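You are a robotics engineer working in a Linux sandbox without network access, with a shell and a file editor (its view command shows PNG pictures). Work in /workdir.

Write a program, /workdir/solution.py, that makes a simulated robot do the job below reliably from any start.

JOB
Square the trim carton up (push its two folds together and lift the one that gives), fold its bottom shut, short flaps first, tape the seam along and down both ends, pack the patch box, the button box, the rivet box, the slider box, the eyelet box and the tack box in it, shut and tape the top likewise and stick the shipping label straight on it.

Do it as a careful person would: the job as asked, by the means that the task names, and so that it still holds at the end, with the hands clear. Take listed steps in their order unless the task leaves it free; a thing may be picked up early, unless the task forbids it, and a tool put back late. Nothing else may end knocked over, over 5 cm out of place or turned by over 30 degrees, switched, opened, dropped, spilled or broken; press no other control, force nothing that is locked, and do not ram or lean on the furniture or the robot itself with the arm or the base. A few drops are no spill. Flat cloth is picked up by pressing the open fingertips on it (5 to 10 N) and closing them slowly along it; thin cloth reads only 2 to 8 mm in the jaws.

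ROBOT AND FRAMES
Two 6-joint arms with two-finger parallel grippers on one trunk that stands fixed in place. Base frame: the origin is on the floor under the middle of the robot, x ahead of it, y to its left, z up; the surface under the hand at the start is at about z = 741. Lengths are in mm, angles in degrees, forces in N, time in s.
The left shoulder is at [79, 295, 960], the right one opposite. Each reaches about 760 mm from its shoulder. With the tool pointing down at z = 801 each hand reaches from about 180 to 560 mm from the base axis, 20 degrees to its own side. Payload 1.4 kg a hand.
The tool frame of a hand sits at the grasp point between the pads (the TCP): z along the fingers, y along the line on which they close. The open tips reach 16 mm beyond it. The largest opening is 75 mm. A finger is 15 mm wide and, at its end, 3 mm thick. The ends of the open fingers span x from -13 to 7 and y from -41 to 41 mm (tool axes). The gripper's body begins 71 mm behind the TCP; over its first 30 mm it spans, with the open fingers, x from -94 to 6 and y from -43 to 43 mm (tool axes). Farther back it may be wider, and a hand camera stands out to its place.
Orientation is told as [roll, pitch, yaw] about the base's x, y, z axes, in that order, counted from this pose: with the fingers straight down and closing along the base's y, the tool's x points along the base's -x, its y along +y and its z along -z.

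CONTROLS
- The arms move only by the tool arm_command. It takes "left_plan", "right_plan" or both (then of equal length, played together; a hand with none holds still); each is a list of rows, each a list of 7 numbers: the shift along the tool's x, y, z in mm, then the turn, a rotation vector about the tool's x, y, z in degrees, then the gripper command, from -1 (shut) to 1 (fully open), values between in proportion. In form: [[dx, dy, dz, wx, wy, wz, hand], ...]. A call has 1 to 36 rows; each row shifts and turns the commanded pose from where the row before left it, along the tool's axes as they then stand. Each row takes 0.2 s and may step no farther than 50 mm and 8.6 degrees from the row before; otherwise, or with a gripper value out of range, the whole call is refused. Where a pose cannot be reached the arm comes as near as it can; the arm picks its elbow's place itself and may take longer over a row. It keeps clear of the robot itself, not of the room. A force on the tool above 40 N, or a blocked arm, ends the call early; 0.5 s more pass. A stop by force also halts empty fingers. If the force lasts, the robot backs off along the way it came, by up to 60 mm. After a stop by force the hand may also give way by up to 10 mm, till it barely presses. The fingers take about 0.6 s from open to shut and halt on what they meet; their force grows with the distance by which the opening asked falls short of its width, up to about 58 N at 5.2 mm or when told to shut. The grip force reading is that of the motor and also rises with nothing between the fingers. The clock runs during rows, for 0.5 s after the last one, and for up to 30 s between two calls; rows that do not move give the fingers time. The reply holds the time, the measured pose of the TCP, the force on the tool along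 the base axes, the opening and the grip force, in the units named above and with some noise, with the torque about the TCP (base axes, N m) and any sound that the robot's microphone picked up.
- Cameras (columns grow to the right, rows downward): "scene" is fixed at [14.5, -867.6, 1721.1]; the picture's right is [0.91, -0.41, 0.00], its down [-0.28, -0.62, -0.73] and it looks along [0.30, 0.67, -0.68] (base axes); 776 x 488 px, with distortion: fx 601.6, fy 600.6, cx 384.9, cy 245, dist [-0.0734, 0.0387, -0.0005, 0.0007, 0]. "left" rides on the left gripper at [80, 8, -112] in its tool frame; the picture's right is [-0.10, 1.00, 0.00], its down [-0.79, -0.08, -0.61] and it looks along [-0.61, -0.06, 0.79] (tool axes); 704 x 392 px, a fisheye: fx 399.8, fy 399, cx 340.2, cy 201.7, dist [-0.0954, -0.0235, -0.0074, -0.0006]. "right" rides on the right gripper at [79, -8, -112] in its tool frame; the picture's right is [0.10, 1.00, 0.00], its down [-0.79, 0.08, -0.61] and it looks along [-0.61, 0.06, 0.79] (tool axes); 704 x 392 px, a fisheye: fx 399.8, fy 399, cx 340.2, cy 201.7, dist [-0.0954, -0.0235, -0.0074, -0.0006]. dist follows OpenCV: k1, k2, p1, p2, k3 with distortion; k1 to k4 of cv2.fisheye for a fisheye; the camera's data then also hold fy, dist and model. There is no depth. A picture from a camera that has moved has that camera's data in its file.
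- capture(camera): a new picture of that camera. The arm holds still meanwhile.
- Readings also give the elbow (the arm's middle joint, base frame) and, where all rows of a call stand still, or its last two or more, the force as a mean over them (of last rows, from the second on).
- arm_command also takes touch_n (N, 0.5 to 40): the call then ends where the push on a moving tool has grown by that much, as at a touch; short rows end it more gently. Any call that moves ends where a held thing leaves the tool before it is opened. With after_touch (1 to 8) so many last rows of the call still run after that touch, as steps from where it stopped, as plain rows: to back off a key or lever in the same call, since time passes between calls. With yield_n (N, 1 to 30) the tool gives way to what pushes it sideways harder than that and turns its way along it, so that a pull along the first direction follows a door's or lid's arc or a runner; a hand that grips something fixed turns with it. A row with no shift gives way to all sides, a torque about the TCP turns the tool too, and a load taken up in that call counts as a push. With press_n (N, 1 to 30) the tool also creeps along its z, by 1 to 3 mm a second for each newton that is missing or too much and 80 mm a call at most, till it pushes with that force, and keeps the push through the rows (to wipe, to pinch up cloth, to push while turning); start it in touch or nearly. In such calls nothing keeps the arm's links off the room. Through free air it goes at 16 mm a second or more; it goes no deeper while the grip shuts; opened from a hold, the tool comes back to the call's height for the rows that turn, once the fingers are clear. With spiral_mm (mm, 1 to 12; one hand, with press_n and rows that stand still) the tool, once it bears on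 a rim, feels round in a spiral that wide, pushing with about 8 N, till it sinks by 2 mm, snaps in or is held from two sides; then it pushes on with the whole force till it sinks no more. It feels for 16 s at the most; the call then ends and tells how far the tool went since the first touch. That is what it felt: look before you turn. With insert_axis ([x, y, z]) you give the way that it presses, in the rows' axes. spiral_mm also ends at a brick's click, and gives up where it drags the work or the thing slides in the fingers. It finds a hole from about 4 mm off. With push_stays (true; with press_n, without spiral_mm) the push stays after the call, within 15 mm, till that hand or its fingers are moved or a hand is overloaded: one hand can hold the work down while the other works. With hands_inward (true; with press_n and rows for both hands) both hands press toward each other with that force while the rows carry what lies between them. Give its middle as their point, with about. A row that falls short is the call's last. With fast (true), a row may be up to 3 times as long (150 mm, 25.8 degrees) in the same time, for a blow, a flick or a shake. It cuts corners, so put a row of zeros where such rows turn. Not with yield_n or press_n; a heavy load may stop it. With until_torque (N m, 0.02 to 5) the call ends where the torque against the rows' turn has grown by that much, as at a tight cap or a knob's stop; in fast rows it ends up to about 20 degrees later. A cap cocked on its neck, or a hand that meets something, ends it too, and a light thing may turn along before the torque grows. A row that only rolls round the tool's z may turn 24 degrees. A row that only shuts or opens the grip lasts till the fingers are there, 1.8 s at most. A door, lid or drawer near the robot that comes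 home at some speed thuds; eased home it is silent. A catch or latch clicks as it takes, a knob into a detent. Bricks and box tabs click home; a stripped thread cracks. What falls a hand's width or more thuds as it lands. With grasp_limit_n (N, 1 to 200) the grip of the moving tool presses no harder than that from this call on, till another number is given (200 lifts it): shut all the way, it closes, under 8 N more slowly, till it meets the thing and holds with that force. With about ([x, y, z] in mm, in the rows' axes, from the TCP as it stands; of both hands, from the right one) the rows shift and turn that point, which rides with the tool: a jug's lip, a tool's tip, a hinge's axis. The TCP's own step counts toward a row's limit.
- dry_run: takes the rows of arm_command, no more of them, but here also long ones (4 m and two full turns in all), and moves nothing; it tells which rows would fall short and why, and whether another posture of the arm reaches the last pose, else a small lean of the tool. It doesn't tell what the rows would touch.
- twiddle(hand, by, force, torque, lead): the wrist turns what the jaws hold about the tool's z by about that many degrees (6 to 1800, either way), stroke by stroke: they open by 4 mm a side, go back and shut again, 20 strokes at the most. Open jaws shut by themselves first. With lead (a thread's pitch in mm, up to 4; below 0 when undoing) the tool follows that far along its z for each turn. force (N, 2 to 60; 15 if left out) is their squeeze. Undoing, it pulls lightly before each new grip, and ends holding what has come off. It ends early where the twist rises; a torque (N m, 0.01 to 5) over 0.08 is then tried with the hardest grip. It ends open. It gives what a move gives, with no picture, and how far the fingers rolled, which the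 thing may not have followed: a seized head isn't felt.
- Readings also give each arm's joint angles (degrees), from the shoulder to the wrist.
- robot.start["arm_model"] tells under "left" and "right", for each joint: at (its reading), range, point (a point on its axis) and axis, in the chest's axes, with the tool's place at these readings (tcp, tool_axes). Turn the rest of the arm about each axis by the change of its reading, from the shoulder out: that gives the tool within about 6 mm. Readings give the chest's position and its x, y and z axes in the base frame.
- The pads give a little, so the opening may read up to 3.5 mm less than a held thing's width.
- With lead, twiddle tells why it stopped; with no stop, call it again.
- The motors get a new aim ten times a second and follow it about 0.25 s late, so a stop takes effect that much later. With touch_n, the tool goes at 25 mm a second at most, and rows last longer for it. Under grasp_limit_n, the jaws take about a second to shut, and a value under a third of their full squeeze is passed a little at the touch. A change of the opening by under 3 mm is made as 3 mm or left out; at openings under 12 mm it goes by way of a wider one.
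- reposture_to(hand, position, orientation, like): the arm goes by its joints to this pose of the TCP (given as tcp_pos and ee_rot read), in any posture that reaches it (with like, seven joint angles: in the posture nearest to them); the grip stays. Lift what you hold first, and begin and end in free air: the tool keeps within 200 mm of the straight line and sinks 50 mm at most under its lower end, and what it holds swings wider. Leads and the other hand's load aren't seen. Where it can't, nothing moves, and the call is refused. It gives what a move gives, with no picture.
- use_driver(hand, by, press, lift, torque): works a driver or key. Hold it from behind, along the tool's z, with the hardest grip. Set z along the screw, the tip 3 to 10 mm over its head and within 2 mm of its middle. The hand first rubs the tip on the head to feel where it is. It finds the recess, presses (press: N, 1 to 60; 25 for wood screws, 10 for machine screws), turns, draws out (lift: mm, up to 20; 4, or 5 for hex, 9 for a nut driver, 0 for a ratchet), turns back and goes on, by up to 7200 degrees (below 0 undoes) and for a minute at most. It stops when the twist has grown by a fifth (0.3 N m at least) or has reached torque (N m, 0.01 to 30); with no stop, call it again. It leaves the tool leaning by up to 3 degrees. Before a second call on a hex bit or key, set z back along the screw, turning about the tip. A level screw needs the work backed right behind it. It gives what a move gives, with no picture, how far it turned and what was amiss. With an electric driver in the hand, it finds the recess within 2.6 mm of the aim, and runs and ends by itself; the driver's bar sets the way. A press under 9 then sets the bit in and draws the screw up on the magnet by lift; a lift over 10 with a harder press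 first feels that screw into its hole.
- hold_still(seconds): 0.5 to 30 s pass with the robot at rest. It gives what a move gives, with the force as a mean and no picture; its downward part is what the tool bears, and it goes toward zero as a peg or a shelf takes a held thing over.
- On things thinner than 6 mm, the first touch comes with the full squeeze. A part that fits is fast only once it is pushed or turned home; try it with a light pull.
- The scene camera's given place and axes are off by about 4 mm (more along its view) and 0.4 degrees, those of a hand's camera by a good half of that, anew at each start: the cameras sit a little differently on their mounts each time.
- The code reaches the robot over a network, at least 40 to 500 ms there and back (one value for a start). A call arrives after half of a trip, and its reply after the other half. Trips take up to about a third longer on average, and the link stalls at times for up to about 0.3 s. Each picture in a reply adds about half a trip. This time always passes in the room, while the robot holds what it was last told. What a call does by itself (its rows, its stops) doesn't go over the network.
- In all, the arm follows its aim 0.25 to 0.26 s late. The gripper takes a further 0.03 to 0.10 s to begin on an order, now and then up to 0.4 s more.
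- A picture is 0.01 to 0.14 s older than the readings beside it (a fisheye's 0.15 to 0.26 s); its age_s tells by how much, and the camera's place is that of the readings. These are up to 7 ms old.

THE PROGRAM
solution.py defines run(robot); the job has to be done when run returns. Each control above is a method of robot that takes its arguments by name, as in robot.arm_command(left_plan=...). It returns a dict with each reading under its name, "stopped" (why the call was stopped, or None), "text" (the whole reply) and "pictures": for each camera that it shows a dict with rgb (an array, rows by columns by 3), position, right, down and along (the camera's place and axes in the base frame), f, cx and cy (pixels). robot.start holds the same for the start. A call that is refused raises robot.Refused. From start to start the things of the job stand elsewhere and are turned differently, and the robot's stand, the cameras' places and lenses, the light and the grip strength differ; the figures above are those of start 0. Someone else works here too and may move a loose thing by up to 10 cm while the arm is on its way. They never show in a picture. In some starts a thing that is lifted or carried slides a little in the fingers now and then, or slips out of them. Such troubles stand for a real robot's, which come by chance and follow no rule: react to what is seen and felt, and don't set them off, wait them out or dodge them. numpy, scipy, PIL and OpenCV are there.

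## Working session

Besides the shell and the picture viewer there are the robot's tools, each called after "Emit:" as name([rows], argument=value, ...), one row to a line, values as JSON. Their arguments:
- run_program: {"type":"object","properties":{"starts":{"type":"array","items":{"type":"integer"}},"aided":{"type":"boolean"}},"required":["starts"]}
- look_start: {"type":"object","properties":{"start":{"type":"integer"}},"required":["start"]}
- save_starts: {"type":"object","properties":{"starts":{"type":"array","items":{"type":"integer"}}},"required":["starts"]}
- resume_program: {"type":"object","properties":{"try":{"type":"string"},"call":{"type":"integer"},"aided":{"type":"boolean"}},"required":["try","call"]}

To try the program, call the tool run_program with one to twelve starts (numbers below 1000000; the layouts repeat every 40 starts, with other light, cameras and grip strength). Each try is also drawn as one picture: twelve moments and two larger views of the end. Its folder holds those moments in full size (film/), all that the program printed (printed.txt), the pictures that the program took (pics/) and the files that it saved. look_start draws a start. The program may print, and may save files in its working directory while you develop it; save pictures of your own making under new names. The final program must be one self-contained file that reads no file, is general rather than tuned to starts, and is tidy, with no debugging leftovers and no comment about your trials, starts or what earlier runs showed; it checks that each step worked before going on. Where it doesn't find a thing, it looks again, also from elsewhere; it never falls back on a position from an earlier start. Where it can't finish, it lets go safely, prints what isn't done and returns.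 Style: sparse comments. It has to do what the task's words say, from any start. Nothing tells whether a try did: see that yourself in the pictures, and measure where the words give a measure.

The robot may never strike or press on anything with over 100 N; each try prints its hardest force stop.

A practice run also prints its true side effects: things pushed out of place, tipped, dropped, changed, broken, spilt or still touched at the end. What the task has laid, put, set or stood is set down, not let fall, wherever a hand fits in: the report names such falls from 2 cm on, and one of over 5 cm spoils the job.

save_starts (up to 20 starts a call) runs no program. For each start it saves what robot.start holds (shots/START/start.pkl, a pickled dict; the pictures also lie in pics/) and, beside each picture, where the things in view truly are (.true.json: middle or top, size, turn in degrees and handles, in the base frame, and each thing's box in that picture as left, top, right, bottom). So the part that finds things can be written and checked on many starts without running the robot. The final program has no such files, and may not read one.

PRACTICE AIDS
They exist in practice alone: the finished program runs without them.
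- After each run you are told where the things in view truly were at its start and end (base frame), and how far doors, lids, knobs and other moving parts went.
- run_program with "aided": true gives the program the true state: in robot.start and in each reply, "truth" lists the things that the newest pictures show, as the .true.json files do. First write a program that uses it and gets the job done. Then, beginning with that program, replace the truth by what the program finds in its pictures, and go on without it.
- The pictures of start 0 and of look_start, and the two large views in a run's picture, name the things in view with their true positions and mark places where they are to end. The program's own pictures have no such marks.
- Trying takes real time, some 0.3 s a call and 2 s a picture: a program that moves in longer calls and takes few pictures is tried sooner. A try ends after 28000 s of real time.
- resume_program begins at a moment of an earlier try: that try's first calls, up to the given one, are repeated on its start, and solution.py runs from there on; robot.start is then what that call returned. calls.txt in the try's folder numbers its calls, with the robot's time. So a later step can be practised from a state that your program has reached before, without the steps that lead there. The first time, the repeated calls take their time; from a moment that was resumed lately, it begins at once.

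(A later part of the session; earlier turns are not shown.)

```bash
cd /workdir && cat tmp/vl.py; cat allmock.sh report.sh; grep -h "^label\| label " runs/123_start229/log.txt | cut -c1-200 | head -20
```

```text
exec(open('/workdir/tmp/lib.py').read())
ims=[]
for n in sys.argv[1:]:
    k,vs,a=load(path(n,'label')); v=vs[0]; g=fit_label(v,a[0]); im=v.rgb.copy()
    draw(v,im,edges_of((a[0][0],a[0][1],V(LABEL[1]/2,LABEL[0]/2,0))),(0,255,0))
    if g: draw(v,im,edges_of((g[0],g[1],V(LABEL[1]/2,LABEL[0]/2,0))))
    ims.append(cv2.resize(im[40:300,170:540],None,fx=1.3,fy=1.3))
save('/workdir/tmp/m.png',ims,3,0.8)
#!/bin/bash
# allmock.sh "starts"
for s in $1; do echo $s; done | xargs -P 2 -I{} sh -c 'V=1 DRY=1 S={} OMP_NUM_THREADS=1 OPENBLAS_NUM_THREADS=1 python3 mk.py t1.py > tmp/mock_{}.txt 2>&1'
#!/bin/bash
for s in $1; do f=tmp/mock_$s.txt; echo "-- $s: $(grep -E 'mock ok|Failed|Error' $f | tail -1 | sed 's/, [0-9]* s.*//') $(grep -E ', in [a-z_]+$' $f | sed 's/.*in //' | tail -n +4 | tr '\n' '>') sh$(grep -c ' shift ' $f) $(grep 'flat carton' $f | tail -1 | sed 's/.*to //') $(grep '^!' $f | sed -E 's/[^ ]*(load-carton|arm-carton7|cam-carton5)[^ ]*//g' | grep -E "=(-[0-9]+|[0-${2:-3}])( |$)" | grep -v -E "${3:-zzz}" | head -3 | cut -c2-50 | tr '\n' ' ')"; done
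     label 640,-552,815 -143 e 1,-5,0 -1.7 tilt 0
#672 label (-15, 25, 0) 650,-556,813 -139 e -5,5,-2 1.5 tilt 0 sup 34,97,35
#687 label 370,-13,846 -103 e 28,4,-8 2.4 tilt 33 sup 25,81,95
#696 label 368,-10,846 -103 e 3,0,0 0.9 tilt 0 sup 41,100,100
== 19 lay the label on: call 696, t=1395 (real 137)
#698 label 368,-10,846 -103 e 3,0,0 0.9 tilt 0 sup 42,100,100
#713 label 368,-10,846 -103 e 3,0,0 0.9 tilt 0 sup 42,100,100
== 20 press the label down: call 716, t=1455 (real 62)
```

```bash
cd /workdir && export OMP_NUM_THREADS=1 && grep -n "^LABEL" src/*.py; cat tmp/lib.py | head -40; cat > tmp/lo.py <<'EOF'
exec(open('/workdir/tmp/lib.py').read())
import re,glob
out=[]
for f in sorted(glob.glob('/workdir/runs/12[0-3]_start*/log.txt')):
    t=open(f).read(); run=f.split('/')[-2]
    ls=re.findall(r'#(\d+) label (-?\d+),(-?\d+),\d+ -?\d+ e (\S+) \S+ tilt (\d+)',t)
    if len(ls)>=2:
        a,b=ls[0],ls[-1]
        print(run,a[1:],b[1:3])
EOF
python3 tmp/lo.py
```

```text
src/b_shapes.py:9:LABEL, FEEDER_TOP = V(76, 44), 815.0
import glob,pickle,json,os,sys
src = "".join(open(f).read() for f in sorted(glob.glob("/workdir/src/*.py")))
exec(src)
np.set_printoptions(suppress=True, linewidth=200, precision=1)
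def note(*a,**k): pass
def scene_cam(run, img=None):
    d=glob.glob('/workdir/runs/%s'%run)[0]; j=json.load(open(d+'/pics/000_scene.json'))
    j=j.get('camera',j); j['rgb']=cv2.imread(img or d+'/pics/000_scene.png')[...,::-1].copy(); return Cam(j)
def edges_of(b):
    c,R,h=b; P=[c+R@(h*V(i,j,0)) for i,j in ((1,1),(1,-1),(-1,-1),(-1,1))]; return list(zip(P,P[1:]+P[:1]))
def draw(cam,img,segs,col=(0,255,255),sc=1):
    for a,b in segs:
        uv=(cam.project(np.linspace(a,b,12))+0.5)*sc-0.5; cv2.polylines(img,[np.round(uv*8).astype(np.int32)],False,col,1,cv2.LINE_AA,3)
    return img
def load(f):
    kind, vs, args = pickle.load(open(f,'rb')); out=[]
    for v in vs:
        c=object.__new__(Cam); c.__dict__.update(v); c.rgb=cv2.imdecode(v['rgb'],1); out.append(c)
    def un(x):
        if isinstance(x,tuple) and len(x)==2 and isinstance(x[0],str) and x[0]=='Carton':
            c=object.__new__(Carton); c.__dict__.update(x[1]); return c
        return x
    return kind,out,[un(x) for x in args]
def save(f,ims,cols=None,gamma=1):
    if not isinstance(ims,list): ims=[ims]
    cols=cols or len(ims)
    ims=[np.dstack([i]*3) if i.ndim==2 else i for i in ims]
    h=max(i.shape[0] for i in ims); w=max(i.shape[1] for i in ims)
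    ims=[np.pad(i,((0,h-i.shape[0]+2),(0,w-i.shape[1]+2),(0,0))) for i in ims]
    while len(ims)%cols: ims.append(ims[0]*0)
    m=np.vstack([np.hstack(ims[k:k+cols]) for k in range(0,len(ims),cols)])[:,:,::-1]
    cv2.imwrite(f,(255*(np.clip(m,0,255)/255.)**gamma).astype(np.uint8))
def I(v): return ",".join("%d" % round(x) for x in np.ravel(v))
def surveys():
    d={}
    for f in sorted(glob.glob('/workdir/runs/*/see_*survey.pkl')): d[int(f.split('/')[-2].split('start')[1])]=f
    return dict(sorted(d.items()))
def seen(views): return {n:t for v in views for n,t in v.truth.items()}
_d=open('/workdir/devlib.py').read()
exec(_d[_d.index('def true_carton'):_d.index('LAYOUT = ')])
120_start70 ('376', '19', '-3,2,-4', '1') ('375', '19')
120_start71 ('373', '12', '-1,2,-4', '3') ('373', '11')
120_start72 ('375', '15', '1,2,-3', '0') ('375', '13')
120_start73 ('380', '16', '0,2,-3', '1') ('379', '16')
120_start74 ('380', '16', '-2,2,-4', '2') ('380', '15')
120_start75 ('378', '9', '1,3,-3', '2') ('378', '8')
120_start76 ('380', '18', '-3,2,-3', '2') ('380', '19')
120_start77 ('375', '12', '-1,1,-3', '0') ('375', '12')
120_start78 ('370', '9', '0,1,-5', '5') ('371', '9')
120_start79 ('379', '13', '0,3,-4', '3') ('378', '12')
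121_start200 ('375', '10', '-2,1,-3', '1') ('373', '10')
121_start201 ('373', '9', '0,1,-4', '8') ('374', '9')
121_start202 ('373', '15', '-2,2,-4', '6') ('373', '15')
121_start203 ('374', '18', '-3,2,-4', '7') ('374', '18')
121_start204 ('377', '14', '-1,3,-3', '0') ('376', '16')
121_start205 ('376', '13', '-3,1,-3', '0') ('375', '11')
121_start206 ('380', '16', '0,-1,-3', '1') ('379', '16')
121_start207 ('379', '13', '-3,3,-4', '7') ('379', '11')
121_start208 ('376', '11', '-3,0,-4', '4') ('377', '11')
121_start209 ('375', '10', '1,3,-4', '5') ('375', '9')
122_start210 ('375', '11', '0,2,-4', '2') ('376', '11')
122_start211 ('375', '12', '-2,3,-4', '9') ('374', '10')
122_start213 ('376', '17', '-2,2,-4', '8') ('376', '15')
122_start214 ('382', '19', '-3,3,-4', '3') ('382', '19')
122_start215 ('377', '14', '0,0,-4', '8') ('377', '13')
122_start216 ('376', '11', '0,2,-3', '0') ('376', '10')
122_start217 ('379', '12', '1,0,-3', '0') ('379', '11')
122_start218 ('376', '11', '1,-1,-4', '2') ('376', '11')
122_start219 ('381', '13', '1,2,-3', '0') ('382', '13')
123_start212 ('387', '9', '-2,4,-4', '7') ('387', '10')
123_start221 ('374', '15', '0,2,-4', '5') ('373', '13')
123_start222 ('373', '13', '-1,-1,-4', '2') ('373', '13')
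123_start223 ('373', '13', '0,2,-4', '3') ('372', '11')
123_start224 ('372', '3', '1,3,-8', '35') ('371', '0')
123_start225 ('379', '10', '-1,3,-3', '0') ('378', '10')
123_start226 ('381', '16', '-2,1,-4', '3') ('381', '15')
123_start227 ('382', '15', '-4,5,-4', '1') ('381', '14')
123_start228 ('373', '8', '1,1,-4', '3') ('373', '6')
123_start229 ('370', '-13', '28,4,-8', '33') ('368', '-10')
```

```bash
cd /workdir && export OMP_NUM_THREADS=1 && time ./allmock.sh "12 24" && ./report.sh "12 24"; grep "low way" tmp/mock_12.txt tmp/mock_24.txt; python3 final.py; wc solution.py; cp -r src old/src_126; cp solution.py old/final_126.py
```

```text
-- 12: mock ok  sh6 355,-110,747 0 room 22,0 
-- 24: mock ok  sh6 355,-110,747 0 room 22,0 
tmp/mock_12.txt:#186 low way 10
tmp/mock_12.txt:#313 low way 0
tmp/mock_12.txt:#600 low way 0
tmp/mock_12.txt:#624 low way 10
tmp/mock_24.txt:#174 low way 10
tmp/mock_24.txt:#301 low way 0
tmp/mock_24.txt:#603 low way 0
tmp/mock_24.txt:#627 low way 10
unused: [] dev: []
2416 lines; longest 167
  2416  15616 121175 solution.py
real	0m42.253s
user	1m18.777s
sys	0m0.123s
```

Emit:
run_program(starts=[230,231,232,233,234,235,236,237,238,239], aided=false)

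```text
start 230: the program ran to its end; ended at 1470 s after 684 calls; force stops 0; side effects: none; picture: runs/126_start230/film.png
truly, at the start (base frame, mm): trim carton middle [416.0, -107.0, 743.0], turned -70.0 degrees; patch box middle [690.0, -46.0, 758.0], turned -79.0 degrees; trim carton inside top [374.0, -122.0, 829.0], turned -70.0 degrees; button box middle [390.0, 143.0, 757.0], turned -90.0 degrees; rivet box middle [477.0, 295.0, 755.0], turned 166.0 degrees; slider box middle [369.0, 308.0, 755.0], turned -66.0 degrees; eyelet box middle [656.0, 125.0, 754.0], turned 133.0 degrees; tack box middle [568.0, 176.0, 754.0], turned 164.0 degrees; shipping label middle [685.0, -409.0, 815.0], turned -102.0 degrees; trim carton front bottom flap middle [328.0, -138.0, 743.0], turned to 0.0 degrees (shut 90.0, open 0.0); trim carton left bottom flap middle [319.0, -104.0, 750.0], turned to 0.0 degrees (shut 90.0, open 0.0); trim carton back bottom flap middle [385.0, -298.0, 753.0], turned to 0.0 degrees (shut 90.0, open 0.0); trim carton left wall middle [404.0, -74.0, 750.0], turned to 2.0 degrees (shut 90.0, open 0.0); trim carton back wall middle [473.0, -267.0, 753.0], turned to 178.0 degrees (shut 90.0, open 0.0); trim carton right bottom flap middle [400.0, -330.0, 746.0], turned to -0.0 degrees (shut 90.0, open 0.0); trim carton right wall middle [485.0, -300.0, 746.0], turned to 2.0 degrees (shut 90.0, open 0.0)
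truly, at the end (base frame, mm): trim carton middle [474.0, 14.0, 793.0], turned -106.0 degrees; patch box middle [675.0, 80.0, 758.0], turned -96.0 degrees; button box middle [408.0, 397.0, 757.0], turned -75.0 degrees; slider box middle [369.0, 308.0, 755.0], turned -66.0 degrees; eyelet box middle [326.0, 422.0, 754.0], turned 135.0 degrees; tack box middle [532.0, 420.0, 754.0], turned -90.0 degrees; shipping label middle [685.0, -409.0, 815.0], turned -102.0 degrees; trim carton back top flap middle [305.0, 54.0, 887.0], turned to -0.5 degrees (shut 90.0, open 0.0); trim carton right top flap middle [357.0, -83.0, 883.0], turned to -0.0 degrees (shut 90.0, open 0.0); trim carton left top flap middle [422.0, 151.0, 883.0], turned to 0.7 degrees (shut 90.0, open 0.0); trim carton back wall middle [305.0, 54.0, 793.0], turned to 92.3 degrees (shut 90.0, open 0.0); trim carton right wall middle [357.0, -83.0, 793.0], turned to 87.7 degrees (shut 90.0, open 0.0); trim carton front top flap middle [474.0, 14.0, 887.0], turned to 0.2 degrees (shut 90.0, open 0.0); trim carton left wall middle [422.0, 152.0, 793.0], turned to 87.7 degrees (shut 90.0, open 0.0); trim carton right bottom flap middle [367.0, -41.0, 749.0], turned to 93.0 degrees (shut 90.0, open 0.0); trim carton back bottom flap middle [347.0, 43.0, 743.0], turned to 90.3 degrees (shut 90.0, open 0.0)
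truly, parts that move: trim carton front bottom flap turns from 90 (shut) to 0 (open) degrees: 0 at the start, -2.1 to 90.4 on the way, 90.2 at the end; trim carton left bottom flap turns from 90 (shut) to 0 (open) degrees: 0 at the start, 0 to 163.1 on the way, 90.4 at the end; trim carton back bottom flap turns from 90 (shut) to 0 (open) degrees: 0 at the start, -2.4 to 90.4 on the way, 90.3 at the end; trim carton left wall turns from 90 (shut) to 0 (open) degrees: 2 at the start, 2 to 135 on the way, 87.7 at the end; trim carton back wall turns from 90 (shut) to 0 (open) degrees: 178 at the start, 45 to 178 on the way, 92.3 at the end; trim carton right bottom flap turns from 90 (shut) to 0 (open) degrees: -0 at the start, -0 to 159.5 on the way, 93 at the end; trim carton right wall turns from 90 (shut) to 0 (open) degrees: 2 at the start, 2 to 135 on the way, 87.7 at the end; trim carton left top flap turns from 90 (shut) to 0 (open) degrees: 0 at the start, 0 to 0.8 on the way, 0.7 at the end
Could not pack the patch box: a pose is out of reach.
Not done: pack the patch box, pack the button box, pack the rivet box, pack the slider box, pack the eyelet box, pack the tack box, fold the short top flaps, fold the long top flaps, tape the top, put the tape gun back, lay the label on, press the label down.

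start 231: the program ran to its end; ended at 1246 s after 646 calls; force stops 0; side effects: tc gun is still touched; picture: runs/126_start231/film.png
truly, at the start (base frame, mm): trim carton middle [521.0, -119.0, 743.0], turned -94.0 degrees; patch box middle [496.0, 110.0, 758.0], turned 171.0 degrees; trim carton inside top [477.0, -116.0, 829.0], turned -94.0 degrees; button box middle [629.0, 94.0, 757.0], turned 53.0 degrees; rivet box middle [365.0, 122.0, 755.0], turned -84.0 degrees; slider box middle [581.0, 261.0, 755.0], turned -51.0 degrees; eyelet box middle [724.0, 194.0, 754.0], turned -103.0 degrees; tack box middle [465.0, 274.0, 754.0], turned -113.0 degrees; shipping label middle [550.0, -509.0, 815.0], turned -86.0 degrees; trim carton front bottom flap middle [427.0, -113.0, 743.0], turned to 0.0 degrees (shut 90.0, open 0.0); trim carton left bottom flap middle [434.0, -78.0, 750.0], turned to 0.0 degrees (shut 90.0, open 0.0); trim carton back bottom flap middle [416.0, -282.0, 753.0], turned to 0.0 degrees (shut 90.0, open 0.0); trim carton left wall middle [523.0, -84.0, 750.0], turned to 2.0 degrees (shut 90.0, open 0.0); trim carton right bottom flap middle [417.0, -318.0, 746.0], turned to -0.0 degrees (shut 90.0, open 0.0); trim carton back wall middle [509.0, -289.0, 753.0], turned to 178.0 degrees (shut 90.0, open 0.0); trim carton right wall middle [507.0, -324.0, 746.0], turned to 2.0 degrees (shut 90.0, open 0.0)
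truly, at the end (base frame, mm): trim carton middle [449.0, -37.0, 793.0], turned -70.0 degrees; eyelet box middle [401.0, -56.0, 824.0], turned 110.0 degrees; shipping label middle [550.0, -509.0, 815.0], turned -86.0 degrees; red tape gun middle [713.0, -512.0, 829.0], turned 61.0 degrees; trim carton front top flap middle [416.0, -49.0, 870.0], turned to 53.4 degrees (shut 90.0, open 0.0); trim carton left top flap middle [342.0, 4.0, 836.0], turned to 95.8 degrees (shut 90.0, open 0.0); trim carton left wall middle [326.0, 44.0, 793.0], turned to 87.7 degrees (shut 90.0, open 0.0); label feeder middle [611.0, -505.0, 777.0], turned -86.0 degrees; trim carton left bottom flap middle [342.0, 4.0, 748.0], turned to 91.4 degrees (shut 90.0, open 0.0); trim carton back top flap middle [320.0, -91.0, 870.0], turned to 53.4 degrees (shut 90.0, open 0.0); trim carton front bottom flap middle [408.0, -52.0, 743.0], turned to 90.0 degrees (shut 90.0, open 0.0); trim carton right top flap middle [394.0, -145.0, 836.0], turned to 96.0 degrees (shut 90.0, open 0.0); trim carton back wall middle [288.0, -103.0, 793.0], turned to 92.3 degrees (shut 90.0, open 0.0); trim carton right wall middle [410.0, -185.0, 793.0], turned to 87.7 degrees (shut 90.0, open 0.0)
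truly, parts that move: trim carton front bottom flap turns from 90 (shut) to 0 (open) degrees: 0 at the start, -1.1 to 90.4 on the way, 90 at the end; trim carton left bottom flap turns from 90 (shut) to 0 (open) degrees: 0 at the start, 0 to 162.9 on the way, 91.4 at the end; trim carton back bottom flap turns from 90 (shut) to 0 (open) degrees: 0 at the start, 0 to 90.5 on the way, 90.1 at the end; trim carton left wall turns from 90 (shut) to 0 (open) degrees: 2 at the start, 2 to 135 on the way, 87.7 at the end; trim carton right bottom flap turns from 90 (shut) to 0 (open) degrees: -0 at the start, -0 to 159.8 on the way, 93.6 at the end; trim carton back wall turns from 90 (shut) to 0 (open) degrees: 178 at the start, 45 to 178 on the way, 92.3 at the end; trim carton right wall turns from 90 (shut) to 0 (open) degrees: 2 at the start, 2 to 135 on the way, 87.7 at the end; trim carton left top flap turns from 90 (shut) to 0 (open) degrees: 0 at the start, 0 to 164.5 on the way, 95.8 at the end
Could not tape the top: a pose is out of reach.
Not done: tape the top, put the tape gun back, lay the label on, press the label down.

start 232: the program ran to its end; ended at 1332 s after 715 calls; force stops 0; side effects: none; picture: runs/126_start232/film.png
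truly, at the start (base frame, mm): trim carton middle [375.0, -25.0, 743.0], turned -90.0 degrees; patch box middle [381.0, 275.0, 758.0], turned -178.0 degrees; trim carton inside top [330.0, -25.0, 829.0], turned -90.0 degrees; button box middle [265.0, 204.0, 757.0], turned -118.0 degrees; rivet box middle [404.0, 197.0, 755.0], turned 41.0 degrees; slider box middle [231.0, 306.0, 755.0], turned 162.0 degrees; eyelet box middle [576.0, -22.0, 755.0], turned 44.0 degrees; tack box middle [578.0, 303.0, 754.0], turned -145.0 degrees; shipping label middle [450.0, -415.0, 815.0], turned -90.0 degrees; trim carton back bottom flap middle [281.0, -195.0, 753.0], turned to 0.0 degrees (shut 90.0, open 0.0); trim carton front bottom flap middle [281.0, -25.0, 743.0], turned to 0.0 degrees (shut 90.0, open 0.0); trim carton back wall middle [375.0, -195.0, 753.0], turned to 178.0 degrees (shut 90.0, open 0.0); trim carton left bottom flap middle [285.0, 10.0, 750.0], turned to 0.0 degrees (shut 90.0, open 0.0); trim carton left wall middle [375.0, 10.0, 750.0], turned to 2.0 degrees (shut 90.0, open 0.0); trim carton right bottom flap middle [285.0, -230.0, 746.0], turned to -0.0 degrees (shut 90.0, open 0.0); trim carton right wall middle [375.0, -230.0, 746.0], turned to 2.0 degrees (shut 90.0, open 0.0)
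truly, at the end (base frame, mm): trim carton middle [507.0, -16.0, 793.0], turned -103.0 degrees; shipping label middle [379.0, 13.0, 846.0], turned -11.0 degrees; trim carton right top flap middle [403.0, -76.0, 836.0], turned to 95.3 degrees (shut 90.0, open 0.0); trim carton back top flap middle [379.0, 8.0, 844.0], turned to 90.3 degrees (shut 90.0, open 0.0); trim carton left top flap middle [442.0, 77.0, 838.0], turned to 93.1 degrees (shut 90.0, open 0.0); trim carton right wall middle [394.0, -118.0, 793.0], turned to 87.7 degrees (shut 90.0, open 0.0); trim carton back wall middle [337.0, 18.0, 793.0], turned to 92.3 degrees (shut 90.0, open 0.0); trim carton left wall middle [450.0, 119.0, 793.0], turned to 87.7 degrees (shut 90.0, open 0.0); trim carton front top flap middle [465.0, -6.0, 844.0], turned to 90.2 degrees (shut 90.0, open 0.0)
truly, parts that move: trim carton back bottom flap turns from 90 (shut) to 0 (open) degrees: 0 at the start, 0 to 90.4 on the way, 90 at the end; trim carton front bottom flap turns from 90 (shut) to 0 (open) degrees: 0 at the start, -0.8 to 90.5 on the way, 90 at the end; trim carton back wall turns from 90 (shut) to 0 (open) degrees: 178 at the start, 45 to 178 on the way, 92.3 at the end; trim carton left bottom flap turns from 90 (shut) to 0 (open) degrees: 0 at the start, 0 to 168.7 on the way, 94.7 at the end; trim carton left wall turns from 90 (shut) to 0 (open) degrees: 2 at the start, 2 to 135 on the way, 87.7 at the end; trim carton right bottom flap turns from 90 (shut) to 0 (open) degrees: -0 at the start, -0 to 159.8 on the way, 91.7 at the end; trim carton right wall turns from 90 (shut) to 0 (open) degrees: 2 at the start, 2 to 135 on the way, 87.7 at the end; trim carton front top flap turns from 90 (shut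) to 0 (open) degrees: 0 at the start, 0 to 90.4 on the way, 90.2 at the end
The carton is packed, taped and labelled.

start 233: the program ran to its end; ended at 1505 s after 770 calls; force stops 0; side effects: none; picture: runs/126_start233/film.png
truly, at the start (base frame, mm): trim carton middle [436.0, -9.0, 743.0], turned -73.0 degrees; patch box middle [569.0, 208.0, 758.0], turned -76.0 degrees; trim carton inside top [393.0, -22.0, 829.0], turned -73.0 degrees; button box middle [620.0, 35.0, 758.0], turned -133.0 degrees; rivet box middle [321.0, 338.0, 755.0], turned -98.0 degrees; slider box middle [543.0, 321.0, 755.0], turned 146.0 degrees; eyelet box middle [404.0, 272.0, 754.0], turned -120.0 degrees; tack box middle [482.0, 438.0, 754.0], turned -26.0 degrees; shipping label middle [503.0, -351.0, 815.0], turned -94.0 degrees; red tape gun middle [398.0, -525.0, 769.0], turned 3.0 degrees; trim carton left wall middle [426.0, 24.0, 750.0], turned to 2.0 degrees (shut 90.0, open 0.0); trim carton left bottom flap middle [339.0, -1.0, 750.0], turned to 0.0 degrees (shut 90.0, open 0.0); trim carton right bottom flap middle [408.0, -232.0, 746.0], turned to -0.0 degrees (shut 90.0, open 0.0); trim carton back bottom flap middle [394.0, -199.0, 753.0], turned to 0.0 degrees (shut 90.0, open 0.0); trim carton left top flap middle [512.0, 50.0, 750.0], turned to 0.0 degrees (shut 90.0, open 0.0); trim carton front bottom flap middle [346.0, -36.0, 743.0], turned to 0.0 degrees (shut 90.0, open 0.0)
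truly, at the end (base frame, mm): trim carton middle [505.0, -18.0, 793.0], turned -104.0 degrees; shipping label middle [378.0, 11.0, 846.0], turned -14.0 degrees; trim carton right top flap middle [399.0, -76.0, 836.0], turned to 95.2 degrees (shut 90.0, open 0.0); trim carton back top flap middle [376.0, 7.0, 844.0], turned to 90.3 degrees (shut 90.0, open 0.0); trim carton left top flap middle [440.0, 76.0, 837.0], turned to 94.0 degrees (shut 90.0, open 0.0); trim carton right wall middle [391.0, -118.0, 793.0], turned to 87.7 degrees (shut 90.0, open 0.0); trim carton back wall middle [335.0, 17.0, 793.0], turned to 92.3 degrees (shut 90.0, open 0.0); trim carton left wall middle [448.0, 118.0, 793.0], turned to 87.7 degrees (shut 90.0, open 0.0); trim carton front top flap middle [463.0, -7.0, 844.0], turned to 90.3 degrees (shut 90.0, open 0.0)
truly, parts that move: trim carton left wall turns from 90 (shut) to 0 (open) degrees: 2 at the start, 2 to 135 on the way, 87.7 at the end; trim carton left bottom flap turns from 90 (shut) to 0 (open) degrees: 0 at the start, 0 to 170.1 on the way, 96.1 at the end; trim carton right bottom flap turns from 90 (shut) to 0 (open) degrees: -0 at the start, -0.1 to 160.7 on the way, 94 at the end; trim carton back bottom flap turns from 90 (shut) to 0 (open) degrees: 0 at the start, 0 to 90.5 on the way, 90 at the end; trim carton left top flap turns from 90 (shut) to 0 (open) degrees: 0 at the start, 0 to 161.1 on the way, 94 at the end; trim carton front bottom flap turns from 90 (shut) to 0 (open) degrees: 0 at the start, -1.4 to 90.5 on the way, 90 at the end; trim carton back wall turns from 90 (shut) to 0 (open) degrees: 178 at the start, 45 to 178 on the way, 92.3 at the end; trim carton front top flap turns from 90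 (shut) to 0 (open) degrees: 0 at the start, 0 to 90.4 on the way, 90.3 at the end
The carton is packed, taped and labelled.

start 234: the program ran to its end; ended at 1374 s after 710 calls; force stops 0; side effects: none; picture: runs/126_start234/film.png
truly, at the start (base frame, mm): trim carton middle [425.0, -125.0, 743.0], turned -90.0 degrees; patch box middle [643.0, 181.0, 758.0], turned -51.0 degrees; trim carton inside top [380.0, -125.0, 829.0], turned -90.0 degrees; button box middle [348.0, 89.0, 757.0], turned -173.0 degrees; rivet box middle [287.0, 221.0, 755.0], turned -8.0 degrees; slider box middle [387.0, 197.0, 755.0], turned 31.0 degrees; eyelet box middle [253.0, 76.0, 754.0], turned 121.0 degrees; tack box middle [586.0, 73.0, 754.0], turned -84.0 degrees; shipping label middle [500.0, -515.0, 815.0], turned -90.0 degrees; trim carton back bottom flap middle [331.0, -295.0, 753.0], turned to 0.0 degrees (shut 90.0, open 0.0); trim carton back wall middle [425.0, -295.0, 753.0], turned to 178.0 degrees (shut 90.0, open 0.0); trim carton right bottom flap middle [335.0, -330.0, 746.0], turned to -0.0 degrees (shut 90.0, open 0.0); trim carton right wall middle [425.0, -330.0, 746.0], turned to 2.0 degrees (shut 90.0, open 0.0); trim carton front bottom flap middle [331.0, -125.0, 743.0], turned to 0.0 degrees (shut 90.0, open 0.0); trim carton back top flap middle [519.0, -295.0, 753.0], turned to 0.0 degrees (shut 90.0, open 0.0); trim carton left bottom flap middle [335.0, -90.0, 750.0], turned to 0.0 degrees (shut 90.0, open 0.0)
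truly, at the end (base frame, mm): trim carton middle [507.0, -16.0, 793.0], turned -103.0 degrees; shipping label middle [379.0, 16.0, 846.0], turned -14.0 degrees; trim carton right top flap middle [402.0, -75.0, 835.0], turned to 96.7 degrees (shut 90.0, open 0.0); trim carton back top flap middle [378.0, 8.0, 844.0], turned to 90.3 degrees (shut 90.0, open 0.0); trim carton left top flap middle [441.0, 78.0, 837.0], turned to 94.4 degrees (shut 90.0, open 0.0); trim carton right wall middle [393.0, -117.0, 793.0], turned to 87.7 degrees (shut 90.0, open 0.0); trim carton back wall middle [336.0, 18.0, 793.0], turned to 92.3 degrees (shut 90.0, open 0.0); trim carton front top flap middle [465.0, -6.0, 844.0], turned to 90.2 degrees (shut 90.0, open 0.0); trim carton left wall middle [450.0, 120.0, 793.0], turned to 87.7 degrees (shut 90.0, open 0.0)
truly, parts that move: trim carton back bottom flap turns from 90 (shut) to 0 (open) degrees: 0 at the start, -2.9 to 90.5 on the way, 90 at the end; trim carton back wall turns from 90 (shut) to 0 (open) degrees: 178 at the start, 45 to 178 on the way, 92.3 at the end; trim carton right bottom flap turns from 90 (shut) to 0 (open) degrees: -0 at the start, -0 to 162.2 on the way, 94.7 at the end; trim carton right wall turns from 90 (shut) to 0 (open) degrees: 2 at the start, 2 to 135 on the way, 87.7 at the end; trim carton front bottom flap turns from 90 (shut) to 0 (open) degrees: 0 at the start, -1.6 to 90.4 on the way, 90 at the end; trim carton back top flap turns from 90 (shut) to 0 (open) degrees: 0 at the start, -1.7 to 90.5 on the way, 90.3 at the end; trim carton left bottom flap turns from 90 (shut) to 0 (open) degrees: 0 at the start, 0 to 164.1 on the way, 89.7 at the end; trim carton left wall turns from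 90 (shut) to 0 (open) degrees: 2 at the start, 2 to 135 on the way, 87.7 at the end
The carton is packed, taped and labelled.

start 235: the program ran to its end; ended at 1331 s after 691 calls; force stops 0; side effects: none; picture: runs/126_start235/film.png
truly, at the start (base frame, mm): trim carton middle [425.0, -75.0, 743.0], turned -90.0 degrees; patch box middle [529.0, 265.0, 758.0], turned -51.0 degrees; trim carton inside top [380.0, -75.0, 829.0], turned -90.0 degrees; button box middle [396.0, 107.0, 757.0], turned 22.0 degrees; rivet box middle [389.0, 310.0, 755.0], turned -76.0 degrees; slider box middle [291.0, 272.0, 755.0], turned 103.0 degrees; eyelet box middle [393.0, 208.0, 754.0], turned -176.0 degrees; tack box middle [625.0, 289.0, 754.0], turned 76.0 degrees; shipping label middle [500.0, -465.0, 815.0], turned -90.0 degrees; trim carton left bottom flap middle [335.0, -40.0, 750.0], turned to 0.0 degrees (shut 90.0, open 0.0); trim carton front bottom flap middle [331.0, -75.0, 743.0], turned to 0.0 degrees (shut 90.0, open 0.0); trim carton left wall middle [425.0, -40.0, 750.0], turned to 2.0 degrees (shut 90.0, open 0.0); trim carton back bottom flap middle [331.0, -245.0, 753.0], turned to 0.0 degrees (shut 90.0, open 0.0); trim carton back wall middle [425.0, -245.0, 753.0], turned to 178.0 degrees (shut 90.0, open 0.0); trim carton left top flap middle [515.0, -40.0, 750.0], turned to 0.0 degrees (shut 90.0, open 0.0); trim carton front top flap middle [519.0, -75.0, 743.0], turned to 0.0 degrees (shut 90.0, open 0.0)
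truly, at the end (base frame, mm): trim carton middle [503.0, -17.0, 793.0], turned -104.0 degrees; shipping label middle [372.0, 10.0, 846.0], turned -15.0 degrees; trim carton right top flap middle [398.0, -76.0, 836.0], turned to 95.4 degrees (shut 90.0, open 0.0); trim carton back top flap middle [375.0, 8.0, 844.0], turned to 90.3 degrees (shut 90.0, open 0.0); trim carton left top flap middle [439.0, 77.0, 837.0], turned to 94.8 degrees (shut 90.0, open 0.0); trim carton right wall middle [389.0, -118.0, 793.0], turned to 87.7 degrees (shut 90.0, open 0.0); trim carton back wall middle [333.0, 18.0, 793.0], turned to 92.3 degrees (shut 90.0, open 0.0); trim carton front top flap middle [461.0, -7.0, 844.0], turned to 90.3 degrees (shut 90.0, open 0.0); trim carton left wall middle [447.0, 119.0, 793.0], turned to 87.7 degrees (shut 90.0, open 0.0)
truly, parts that move: trim carton left bottom flap turns from 90 (shut) to 0 (open) degrees: 0 at the start, 0 to 167.2 on the way, 93.8 at the end; trim carton front bottom flap turns from 90 (shut) to 0 (open) degrees: 0 at the start, -0.9 to 90.5 on the way, 90 at the end; trim carton left wall turns from 90 (shut) to 0 (open) degrees: 2 at the start, 2 to 135 on the way, 87.7 at the end; trim carton back bottom flap turns from 90 (shut) to 0 (open) degrees: 0 at the start, 0 to 90.5 on the way, 90 at the end; trim carton back wall turns from 90 (shut) to 0 (open) degrees: 178 at the start, 45 to 178 on the way, 92.3 at the end; trim carton left top flap turns from 90 (shut) to 0 (open) degrees: 0 at the start, 0 to 162.6 on the way, 94.8 at the end; trim carton front top flap turns from 90 (shut) to 0 (open) degrees: 0 at the start, 0 to 90.4 on the way, 90.3 at the end; trim carton back top flap turns from 90 (shut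) to 0 (open) degrees: 0 at the start, -0.9 to 90.4 on the way, 90.3 at the end
The carton is packed, taped and labelled.

start 236: the program ran to its end; ended at 1508 s after 744 calls; force stops 0; side effects: none; picture: runs/126_start236/film.png
truly, at the start (base frame, mm): trim carton middle [417.0, -2.0, 743.0], turned -94.0 degrees; patch box middle [571.0, 327.0, 758.0], turned -22.0 degrees; trim carton inside top [373.0, 0.0, 829.0], turned -94.0 degrees; button box middle [335.0, 276.0, 757.0], turned 30.0 degrees; rivet box middle [438.0, 410.0, 755.0], turned -169.0 degrees; slider box middle [428.0, 262.0, 755.0], turned -82.0 degrees; eyelet box middle [672.0, -25.0, 754.0], turned -79.0 degrees; tack box middle [538.0, 243.0, 754.0], turned -81.0 degrees; shipping label middle [578.0, -360.0, 815.0], turned -88.0 degrees; trim carton front bottom flap middle [324.0, 3.0, 743.0], turned to 0.0 degrees (shut 90.0, open 0.0); trim carton left bottom flap middle [330.0, 38.0, 750.0], turned to 0.0 degrees (shut 90.0, open 0.0); trim carton back bottom flap middle [313.0, -166.0, 753.0], turned to 0.0 degrees (shut 90.0, open 0.0); trim carton left wall middle [419.0, 33.0, 750.0], turned to 2.0 degrees (shut 90.0, open 0.0); trim carton back wall middle [407.0, -172.0, 753.0], turned to 178.0 degrees (shut 90.0, open 0.0); trim carton left top flap middle [509.0, 27.0, 750.0], turned to 0.0 degrees (shut 90.0, open 0.0); trim carton front top flap middle [511.0, -8.0, 743.0], turned to 0.0 degrees (shut 90.0, open 0.0)
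truly, at the end (base frame, mm): trim carton middle [504.0, -19.0, 793.0], turned -105.0 degrees; shipping label middle [373.0, 16.0, 846.0], turned -14.0 degrees; trim carton right top flap middle [398.0, -76.0, 835.0], turned to 96.9 degrees (shut 90.0, open 0.0); trim carton back top flap middle [377.0, 8.0, 844.0], turned to 90.3 degrees (shut 90.0, open 0.0); trim carton left top flap middle [442.0, 76.0, 837.0], turned to 94.0 degrees (shut 90.0, open 0.0); trim carton right wall middle [388.0, -117.0, 793.0], turned to 87.7 degrees (shut 90.0, open 0.0); trim carton back wall middle [335.0, 20.0, 793.0], turned to 92.3 degrees (shut 90.0, open 0.0); trim carton front top flap middle [463.0, -8.0, 844.0], turned to 90.3 degrees (shut 90.0, open 0.0); trim carton left wall middle [451.0, 118.0, 793.0], turned to 87.7 degrees (shut 90.0, open 0.0)
truly, parts that move: trim carton front bottom flap turns from 90 (shut) to 0 (open) degrees: 0 at the start, -2.7 to 90.5 on the way, 90 at the end; trim carton left bottom flap turns from 90 (shut) to 0 (open) degrees: 0 at the start, 0 to 168.1 on the way, 94.5 at the end; trim carton back bottom flap turns from 90 (shut) to 0 (open) degrees: 0 at the start, -6.4 to 90.5 on the way, 90 at the end; trim carton left wall turns from 90 (shut) to 0 (open) degrees: 2 at the start, 2 to 135 on the way, 87.7 at the end; trim carton back wall turns from 90 (shut) to 0 (open) degrees: 178 at the start, 45 to 178 on the way, 92.3 at the end; trim carton left top flap turns from 90 (shut) to 0 (open) degrees: 0 at the start, 0 to 162 on the way, 94 at the end; trim carton front top flap turns from 90 (shut) to 0 (open) degrees: 0 at the start, -0.5 to 90.4 on the way, 90.3 at the end; trim carton back top flap turns from 90 (shut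) to 0 (open) degrees: 0 at the start, -1.3 to 90.5 on the way, 90.3 at the end
The carton is packed, taped and labelled.

start 237: the program ran to its end; ended at 1335 s after 649 calls; force stops 0; side effects: none; picture: runs/126_start237/film.png
truly, at the start (base frame, mm): trim carton middle [363.0, -5.0, 743.0], turned -92.0 degrees; patch box middle [335.0, 420.0, 758.0], turned -16.0 degrees; trim carton inside top [319.0, -4.0, 829.0], turned -92.0 degrees; button box middle [467.0, 478.0, 757.0], turned 144.0 degrees; rivet box middle [261.0, 312.0, 755.0], turned -133.0 degrees; slider box middle [380.0, 272.0, 755.0], turned 115.0 degrees; eyelet box middle [471.0, 290.0, 754.0], turned 83.0 degrees; tack box middle [259.0, 204.0, 754.0], turned 165.0 degrees; shipping label middle [618.0, -292.0, 815.0], turned -104.0 degrees; trim carton front bottom flap middle [270.0, -3.0, 743.0], turned to 0.0 degrees (shut 90.0, open 0.0); trim carton left bottom flap middle [275.0, 32.0, 750.0], turned to 0.0 degrees (shut 90.0, open 0.0); trim carton left wall middle [364.0, 30.0, 750.0], turned to 2.0 degrees (shut 90.0, open 0.0); trim carton back bottom flap middle [265.0, -172.0, 753.0], turned to 0.0 degrees (shut 90.0, open 0.0); trim carton back wall middle [358.0, -175.0, 753.0], turned to 178.0 degrees (shut 90.0, open 0.0); trim carton left top flap middle [454.0, 27.0, 750.0], turned to 0.0 degrees (shut 90.0, open 0.0); trim carton front top flap middle [457.0, -8.0, 743.0], turned to 0.0 degrees (shut 90.0, open 0.0)
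truly, at the end (base frame, mm): trim carton middle [501.0, -17.0, 793.0], turned -104.0 degrees; shipping label middle [371.0, 13.0, 846.0], turned -13.0 degrees; trim carton right top flap middle [396.0, -75.0, 836.0], turned to 95.3 degrees (shut 90.0, open 0.0); trim carton back top flap middle [373.0, 9.0, 844.0], turned to 90.3 degrees (shut 90.0, open 0.0); trim carton left top flap middle [437.0, 77.0, 837.0], turned to 94.1 degrees (shut 90.0, open 0.0); trim carton right wall middle [387.0, -117.0, 793.0], turned to 87.7 degrees (shut 90.0, open 0.0); trim carton back wall middle [331.0, 19.0, 793.0], turned to 92.3 degrees (shut 90.0, open 0.0); trim carton front top flap middle [459.0, -6.0, 844.0], turned to 90.3 degrees (shut 90.0, open 0.0); trim carton left wall middle [446.0, 119.0, 793.0], turned to 87.7 degrees (shut 90.0, open 0.0)
truly, parts that move: trim carton front bottom flap turns from 90 (shut) to 0 (open) degrees: 0 at the start, -1 to 90.5 on the way, 90 at the end; trim carton left bottom flap turns from 90 (shut) to 0 (open) degrees: 0 at the start, 0 to 170.5 on the way, 95.4 at the end; trim carton left wall turns from 90 (shut) to 0 (open) degrees: 2 at the start, 2 to 135 on the way, 87.7 at the end; trim carton back bottom flap turns from 90 (shut) to 0 (open) degrees: 0 at the start, 0 to 90.4 on the way, 90 at the end; trim carton back wall turns from 90 (shut) to 0 (open) degrees: 178 at the start, 45 to 178 on the way, 92.3 at the end; trim carton left top flap turns from 90 (shut) to 0 (open) degrees: 0 at the start, 0 to 161.7 on the way, 94.1 at the end; trim carton front top flap turns from 90 (shut) to 0 (open) degrees: 0 at the start, 0 to 90.4 on the way, 90.3 at the end; trim carton back top flap turns from 90 (shut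) to 0 (open) degrees: 0 at the start, -1.2 to 90.5 on the way, 90.3 at the end
The carton is packed, taped and labelled.

start 238: the program ran to its end; ended at 1448 s after 734 calls; force stops 0; side effects: none; picture: runs/126_start238/film.png
truly, at the start (base frame, mm): trim carton middle [428.0, -52.0, 743.0], turned -85.0 degrees; patch box middle [608.0, 251.0, 758.0], turned 55.0 degrees; trim carton inside top [384.0, -55.0, 829.0], turned -85.0 degrees; button box middle [392.0, 337.0, 757.0], turned 98.0 degrees; rivet box middle [429.0, 249.0, 755.0], turned -20.0 degrees; slider box middle [561.0, 341.0, 755.0], turned 18.0 degrees; eyelet box middle [557.0, 160.0, 754.0], turned -162.0 degrees; tack box middle [330.0, 223.0, 754.0], turned 133.0 degrees; shipping label middle [552.0, -402.0, 815.0], turned -91.0 degrees; trim carton left bottom flap middle [336.0, -24.0, 750.0], turned to 0.0 degrees (shut 90.0, open 0.0); trim carton front bottom flap middle [335.0, -59.0, 743.0], turned to 0.0 degrees (shut 90.0, open 0.0); trim carton left wall middle [426.0, -17.0, 750.0], turned to 2.0 degrees (shut 90.0, open 0.0); trim carton back bottom flap middle [348.0, -229.0, 753.0], turned to 0.0 degrees (shut 90.0, open 0.0); trim carton right bottom flap middle [355.0, -263.0, 746.0], turned to -0.0 degrees (shut 90.0, open 0.0); trim carton back wall middle [442.0, -221.0, 753.0], turned to 178.0 degrees (shut 90.0, open 0.0); trim carton left top flap middle [515.0, -10.0, 750.0], turned to 0.0 degrees (shut 90.0, open 0.0)
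truly, at the end (base frame, mm): trim carton middle [506.0, -16.0, 793.0], turned -104.0 degrees; shipping label middle [376.0, 7.0, 846.0], turned -15.0 degrees; trim carton right top flap middle [400.0, -75.0, 836.0], turned to 95.7 degrees (shut 90.0, open 0.0); trim carton back top flap middle [378.0, 9.0, 844.0], turned to 90.3 degrees (shut 90.0, open 0.0); trim carton left top flap middle [441.0, 78.0, 836.0], turned to 95.0 degrees (shut 90.0, open 0.0); trim carton right wall middle [392.0, -117.0, 793.0], turned to 87.7 degrees (shut 90.0, open 0.0); trim carton back wall middle [336.0, 19.0, 793.0], turned to 92.3 degrees (shut 90.0, open 0.0); trim carton left wall middle [450.0, 120.0, 793.0], turned to 87.7 degrees (shut 90.0, open 0.0); trim carton front top flap middle [464.0, -6.0, 844.0], turned to 90.3 degrees (shut 90.0, open 0.0)
truly, parts that move: trim carton left bottom flap turns from 90 (shut) to 0 (open) degrees: 0 at the start, 0 to 164.8 on the way, 91.5 at the end; trim carton front bottom flap turns from 90 (shut) to 0 (open) degrees: 0 at the start, -0.9 to 90.4 on the way, 90 at the end; trim carton left wall turns from 90 (shut) to 0 (open) degrees: 2 at the start, 2 to 135 on the way, 87.7 at the end; trim carton back bottom flap turns from 90 (shut) to 0 (open) degrees: 0 at the start, 0 to 90.4 on the way, 90 at the end; trim carton right bottom flap turns from 90 (shut) to 0 (open) degrees: -0 at the start, -0 to 160.3 on the way, 93.7 at the end; trim carton back wall turns from 90 (shut) to 0 (open) degrees: 178 at the start, 45 to 178 on the way, 92.3 at the end; trim carton left top flap turns from 90 (shut) to 0 (open) degrees: 0 at the start, 0 to 163.4 on the way, 95 at the end; trim carton front top flap turns from 90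 (shut) to 0 (open) degrees: 0 at the start, 0 to 90.4 on the way, 90.3 at the end
The carton is packed, taped and labelled.

start 239: the program ran to its end; ended at 1418 s after 749 calls; force stops 0; side effects: none; picture: runs/126_start239/film.png
truly, at the start (base frame, mm): trim carton middle [255.0, -91.0, 743.0], turned -88.0 degrees; patch box middle [512.0, 267.0, 758.0], turned 82.0 degrees; trim carton inside top [210.0, -92.0, 829.0], turned -88.0 degrees; button box middle [392.0, 184.0, 757.0], turned 165.0 degrees; rivet box middle [283.0, 253.0, 755.0], turned -18.0 degrees; slider box middle [418.0, 277.0, 755.0], turned 45.0 degrees; eyelet box middle [535.0, 26.0, 754.0], turned -47.0 degrees; tack box middle [497.0, 112.0, 754.0], turned -152.0 degrees; shipping label middle [517.0, -452.0, 815.0], turned -97.0 degrees; trim carton front top flap middle [349.0, -88.0, 743.0], turned to 0.0 degrees (shut 90.0, open 0.0); trim carton left wall middle [254.0, -56.0, 750.0], turned to 2.0 degrees (shut 90.0, open 0.0); trim carton left top flap middle [344.0, -53.0, 750.0], turned to 0.0 degrees (shut 90.0, open 0.0); trim carton back wall middle [259.0, -261.0, 753.0], turned to 178.0 degrees (shut 90.0, open 0.0); trim carton back top flap middle [353.0, -258.0, 753.0], turned to 0.0 degrees (shut 90.0, open 0.0); trim carton left bottom flap middle [164.0, -58.0, 750.0], turned to 0.0 degrees (shut 90.0, open 0.0); trim carton front bottom flap middle [161.0, -93.0, 743.0], turned to 0.0 degrees (shut 90.0, open 0.0)
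truly, at the end (base frame, mm): trim carton middle [501.0, -17.0, 793.0], turned -105.0 degrees; shipping label middle [373.0, 17.0, 847.0], turned -15.0 degrees; trim carton right top flap middle [395.0, -75.0, 835.0], turned to 96.3 degrees (shut 90.0, open 0.0); trim carton back top flap middle [373.0, 9.0, 844.0], turned to 90.3 degrees (shut 90.0, open 0.0); trim carton left top flap middle [438.0, 77.0, 838.0], turned to 93.1 degrees (shut 90.0, open 0.0); trim carton right wall middle [386.0, -116.0, 793.0], turned to 87.7 degrees (shut 90.0, open 0.0); trim carton back wall middle [332.0, 20.0, 793.0], turned to 92.3 degrees (shut 90.0, open 0.0); trim carton front top flap middle [459.0, -6.0, 844.0], turned to 90.2 degrees (shut 90.0, open 0.0); trim carton left wall middle [447.0, 120.0, 793.0], turned to 87.7 degrees (shut 90.0, open 0.0)
truly, parts that move: trim carton front top flap turns from 90 (shut) to 0 (open) degrees: 0 at the start, 0 to 90.4 on the way, 90.2 at the end; trim carton left wall turns from 90 (shut) to 0 (open) degrees: 2 at the start, 2 to 135 on the way, 87.7 at the end; trim carton left top flap turns from 90 (shut) to 0 (open) degrees: 0 at the start, 0 to 161 on the way, 93.1 at the end; trim carton back wall turns from 90 (shut) to 0 (open) degrees: 178 at the start, 45 to 178 on the way, 92.3 at the end; trim carton back top flap turns from 90 (shut) to 0 (open) degrees: 0 at the start, -1.3 to 90.4 on the way, 90.3 at the end; trim carton left bottom flap turns from 90 (shut) to 0 (open) degrees: 0 at the start, 0 to 170.6 on the way, 95.7 at the end; trim carton front bottom flap turns from 90 (shut) to 0 (open) degrees: 0 at the start, -1.4 to 90.5 on the way, 90 at the end; trim carton right top flap turns from 90 (shut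) to 0 (open) degrees: -0 at the start, -0.5 to 160.3 on the way, 96.3 at the end
The carton is packed, taped and labelled.
```

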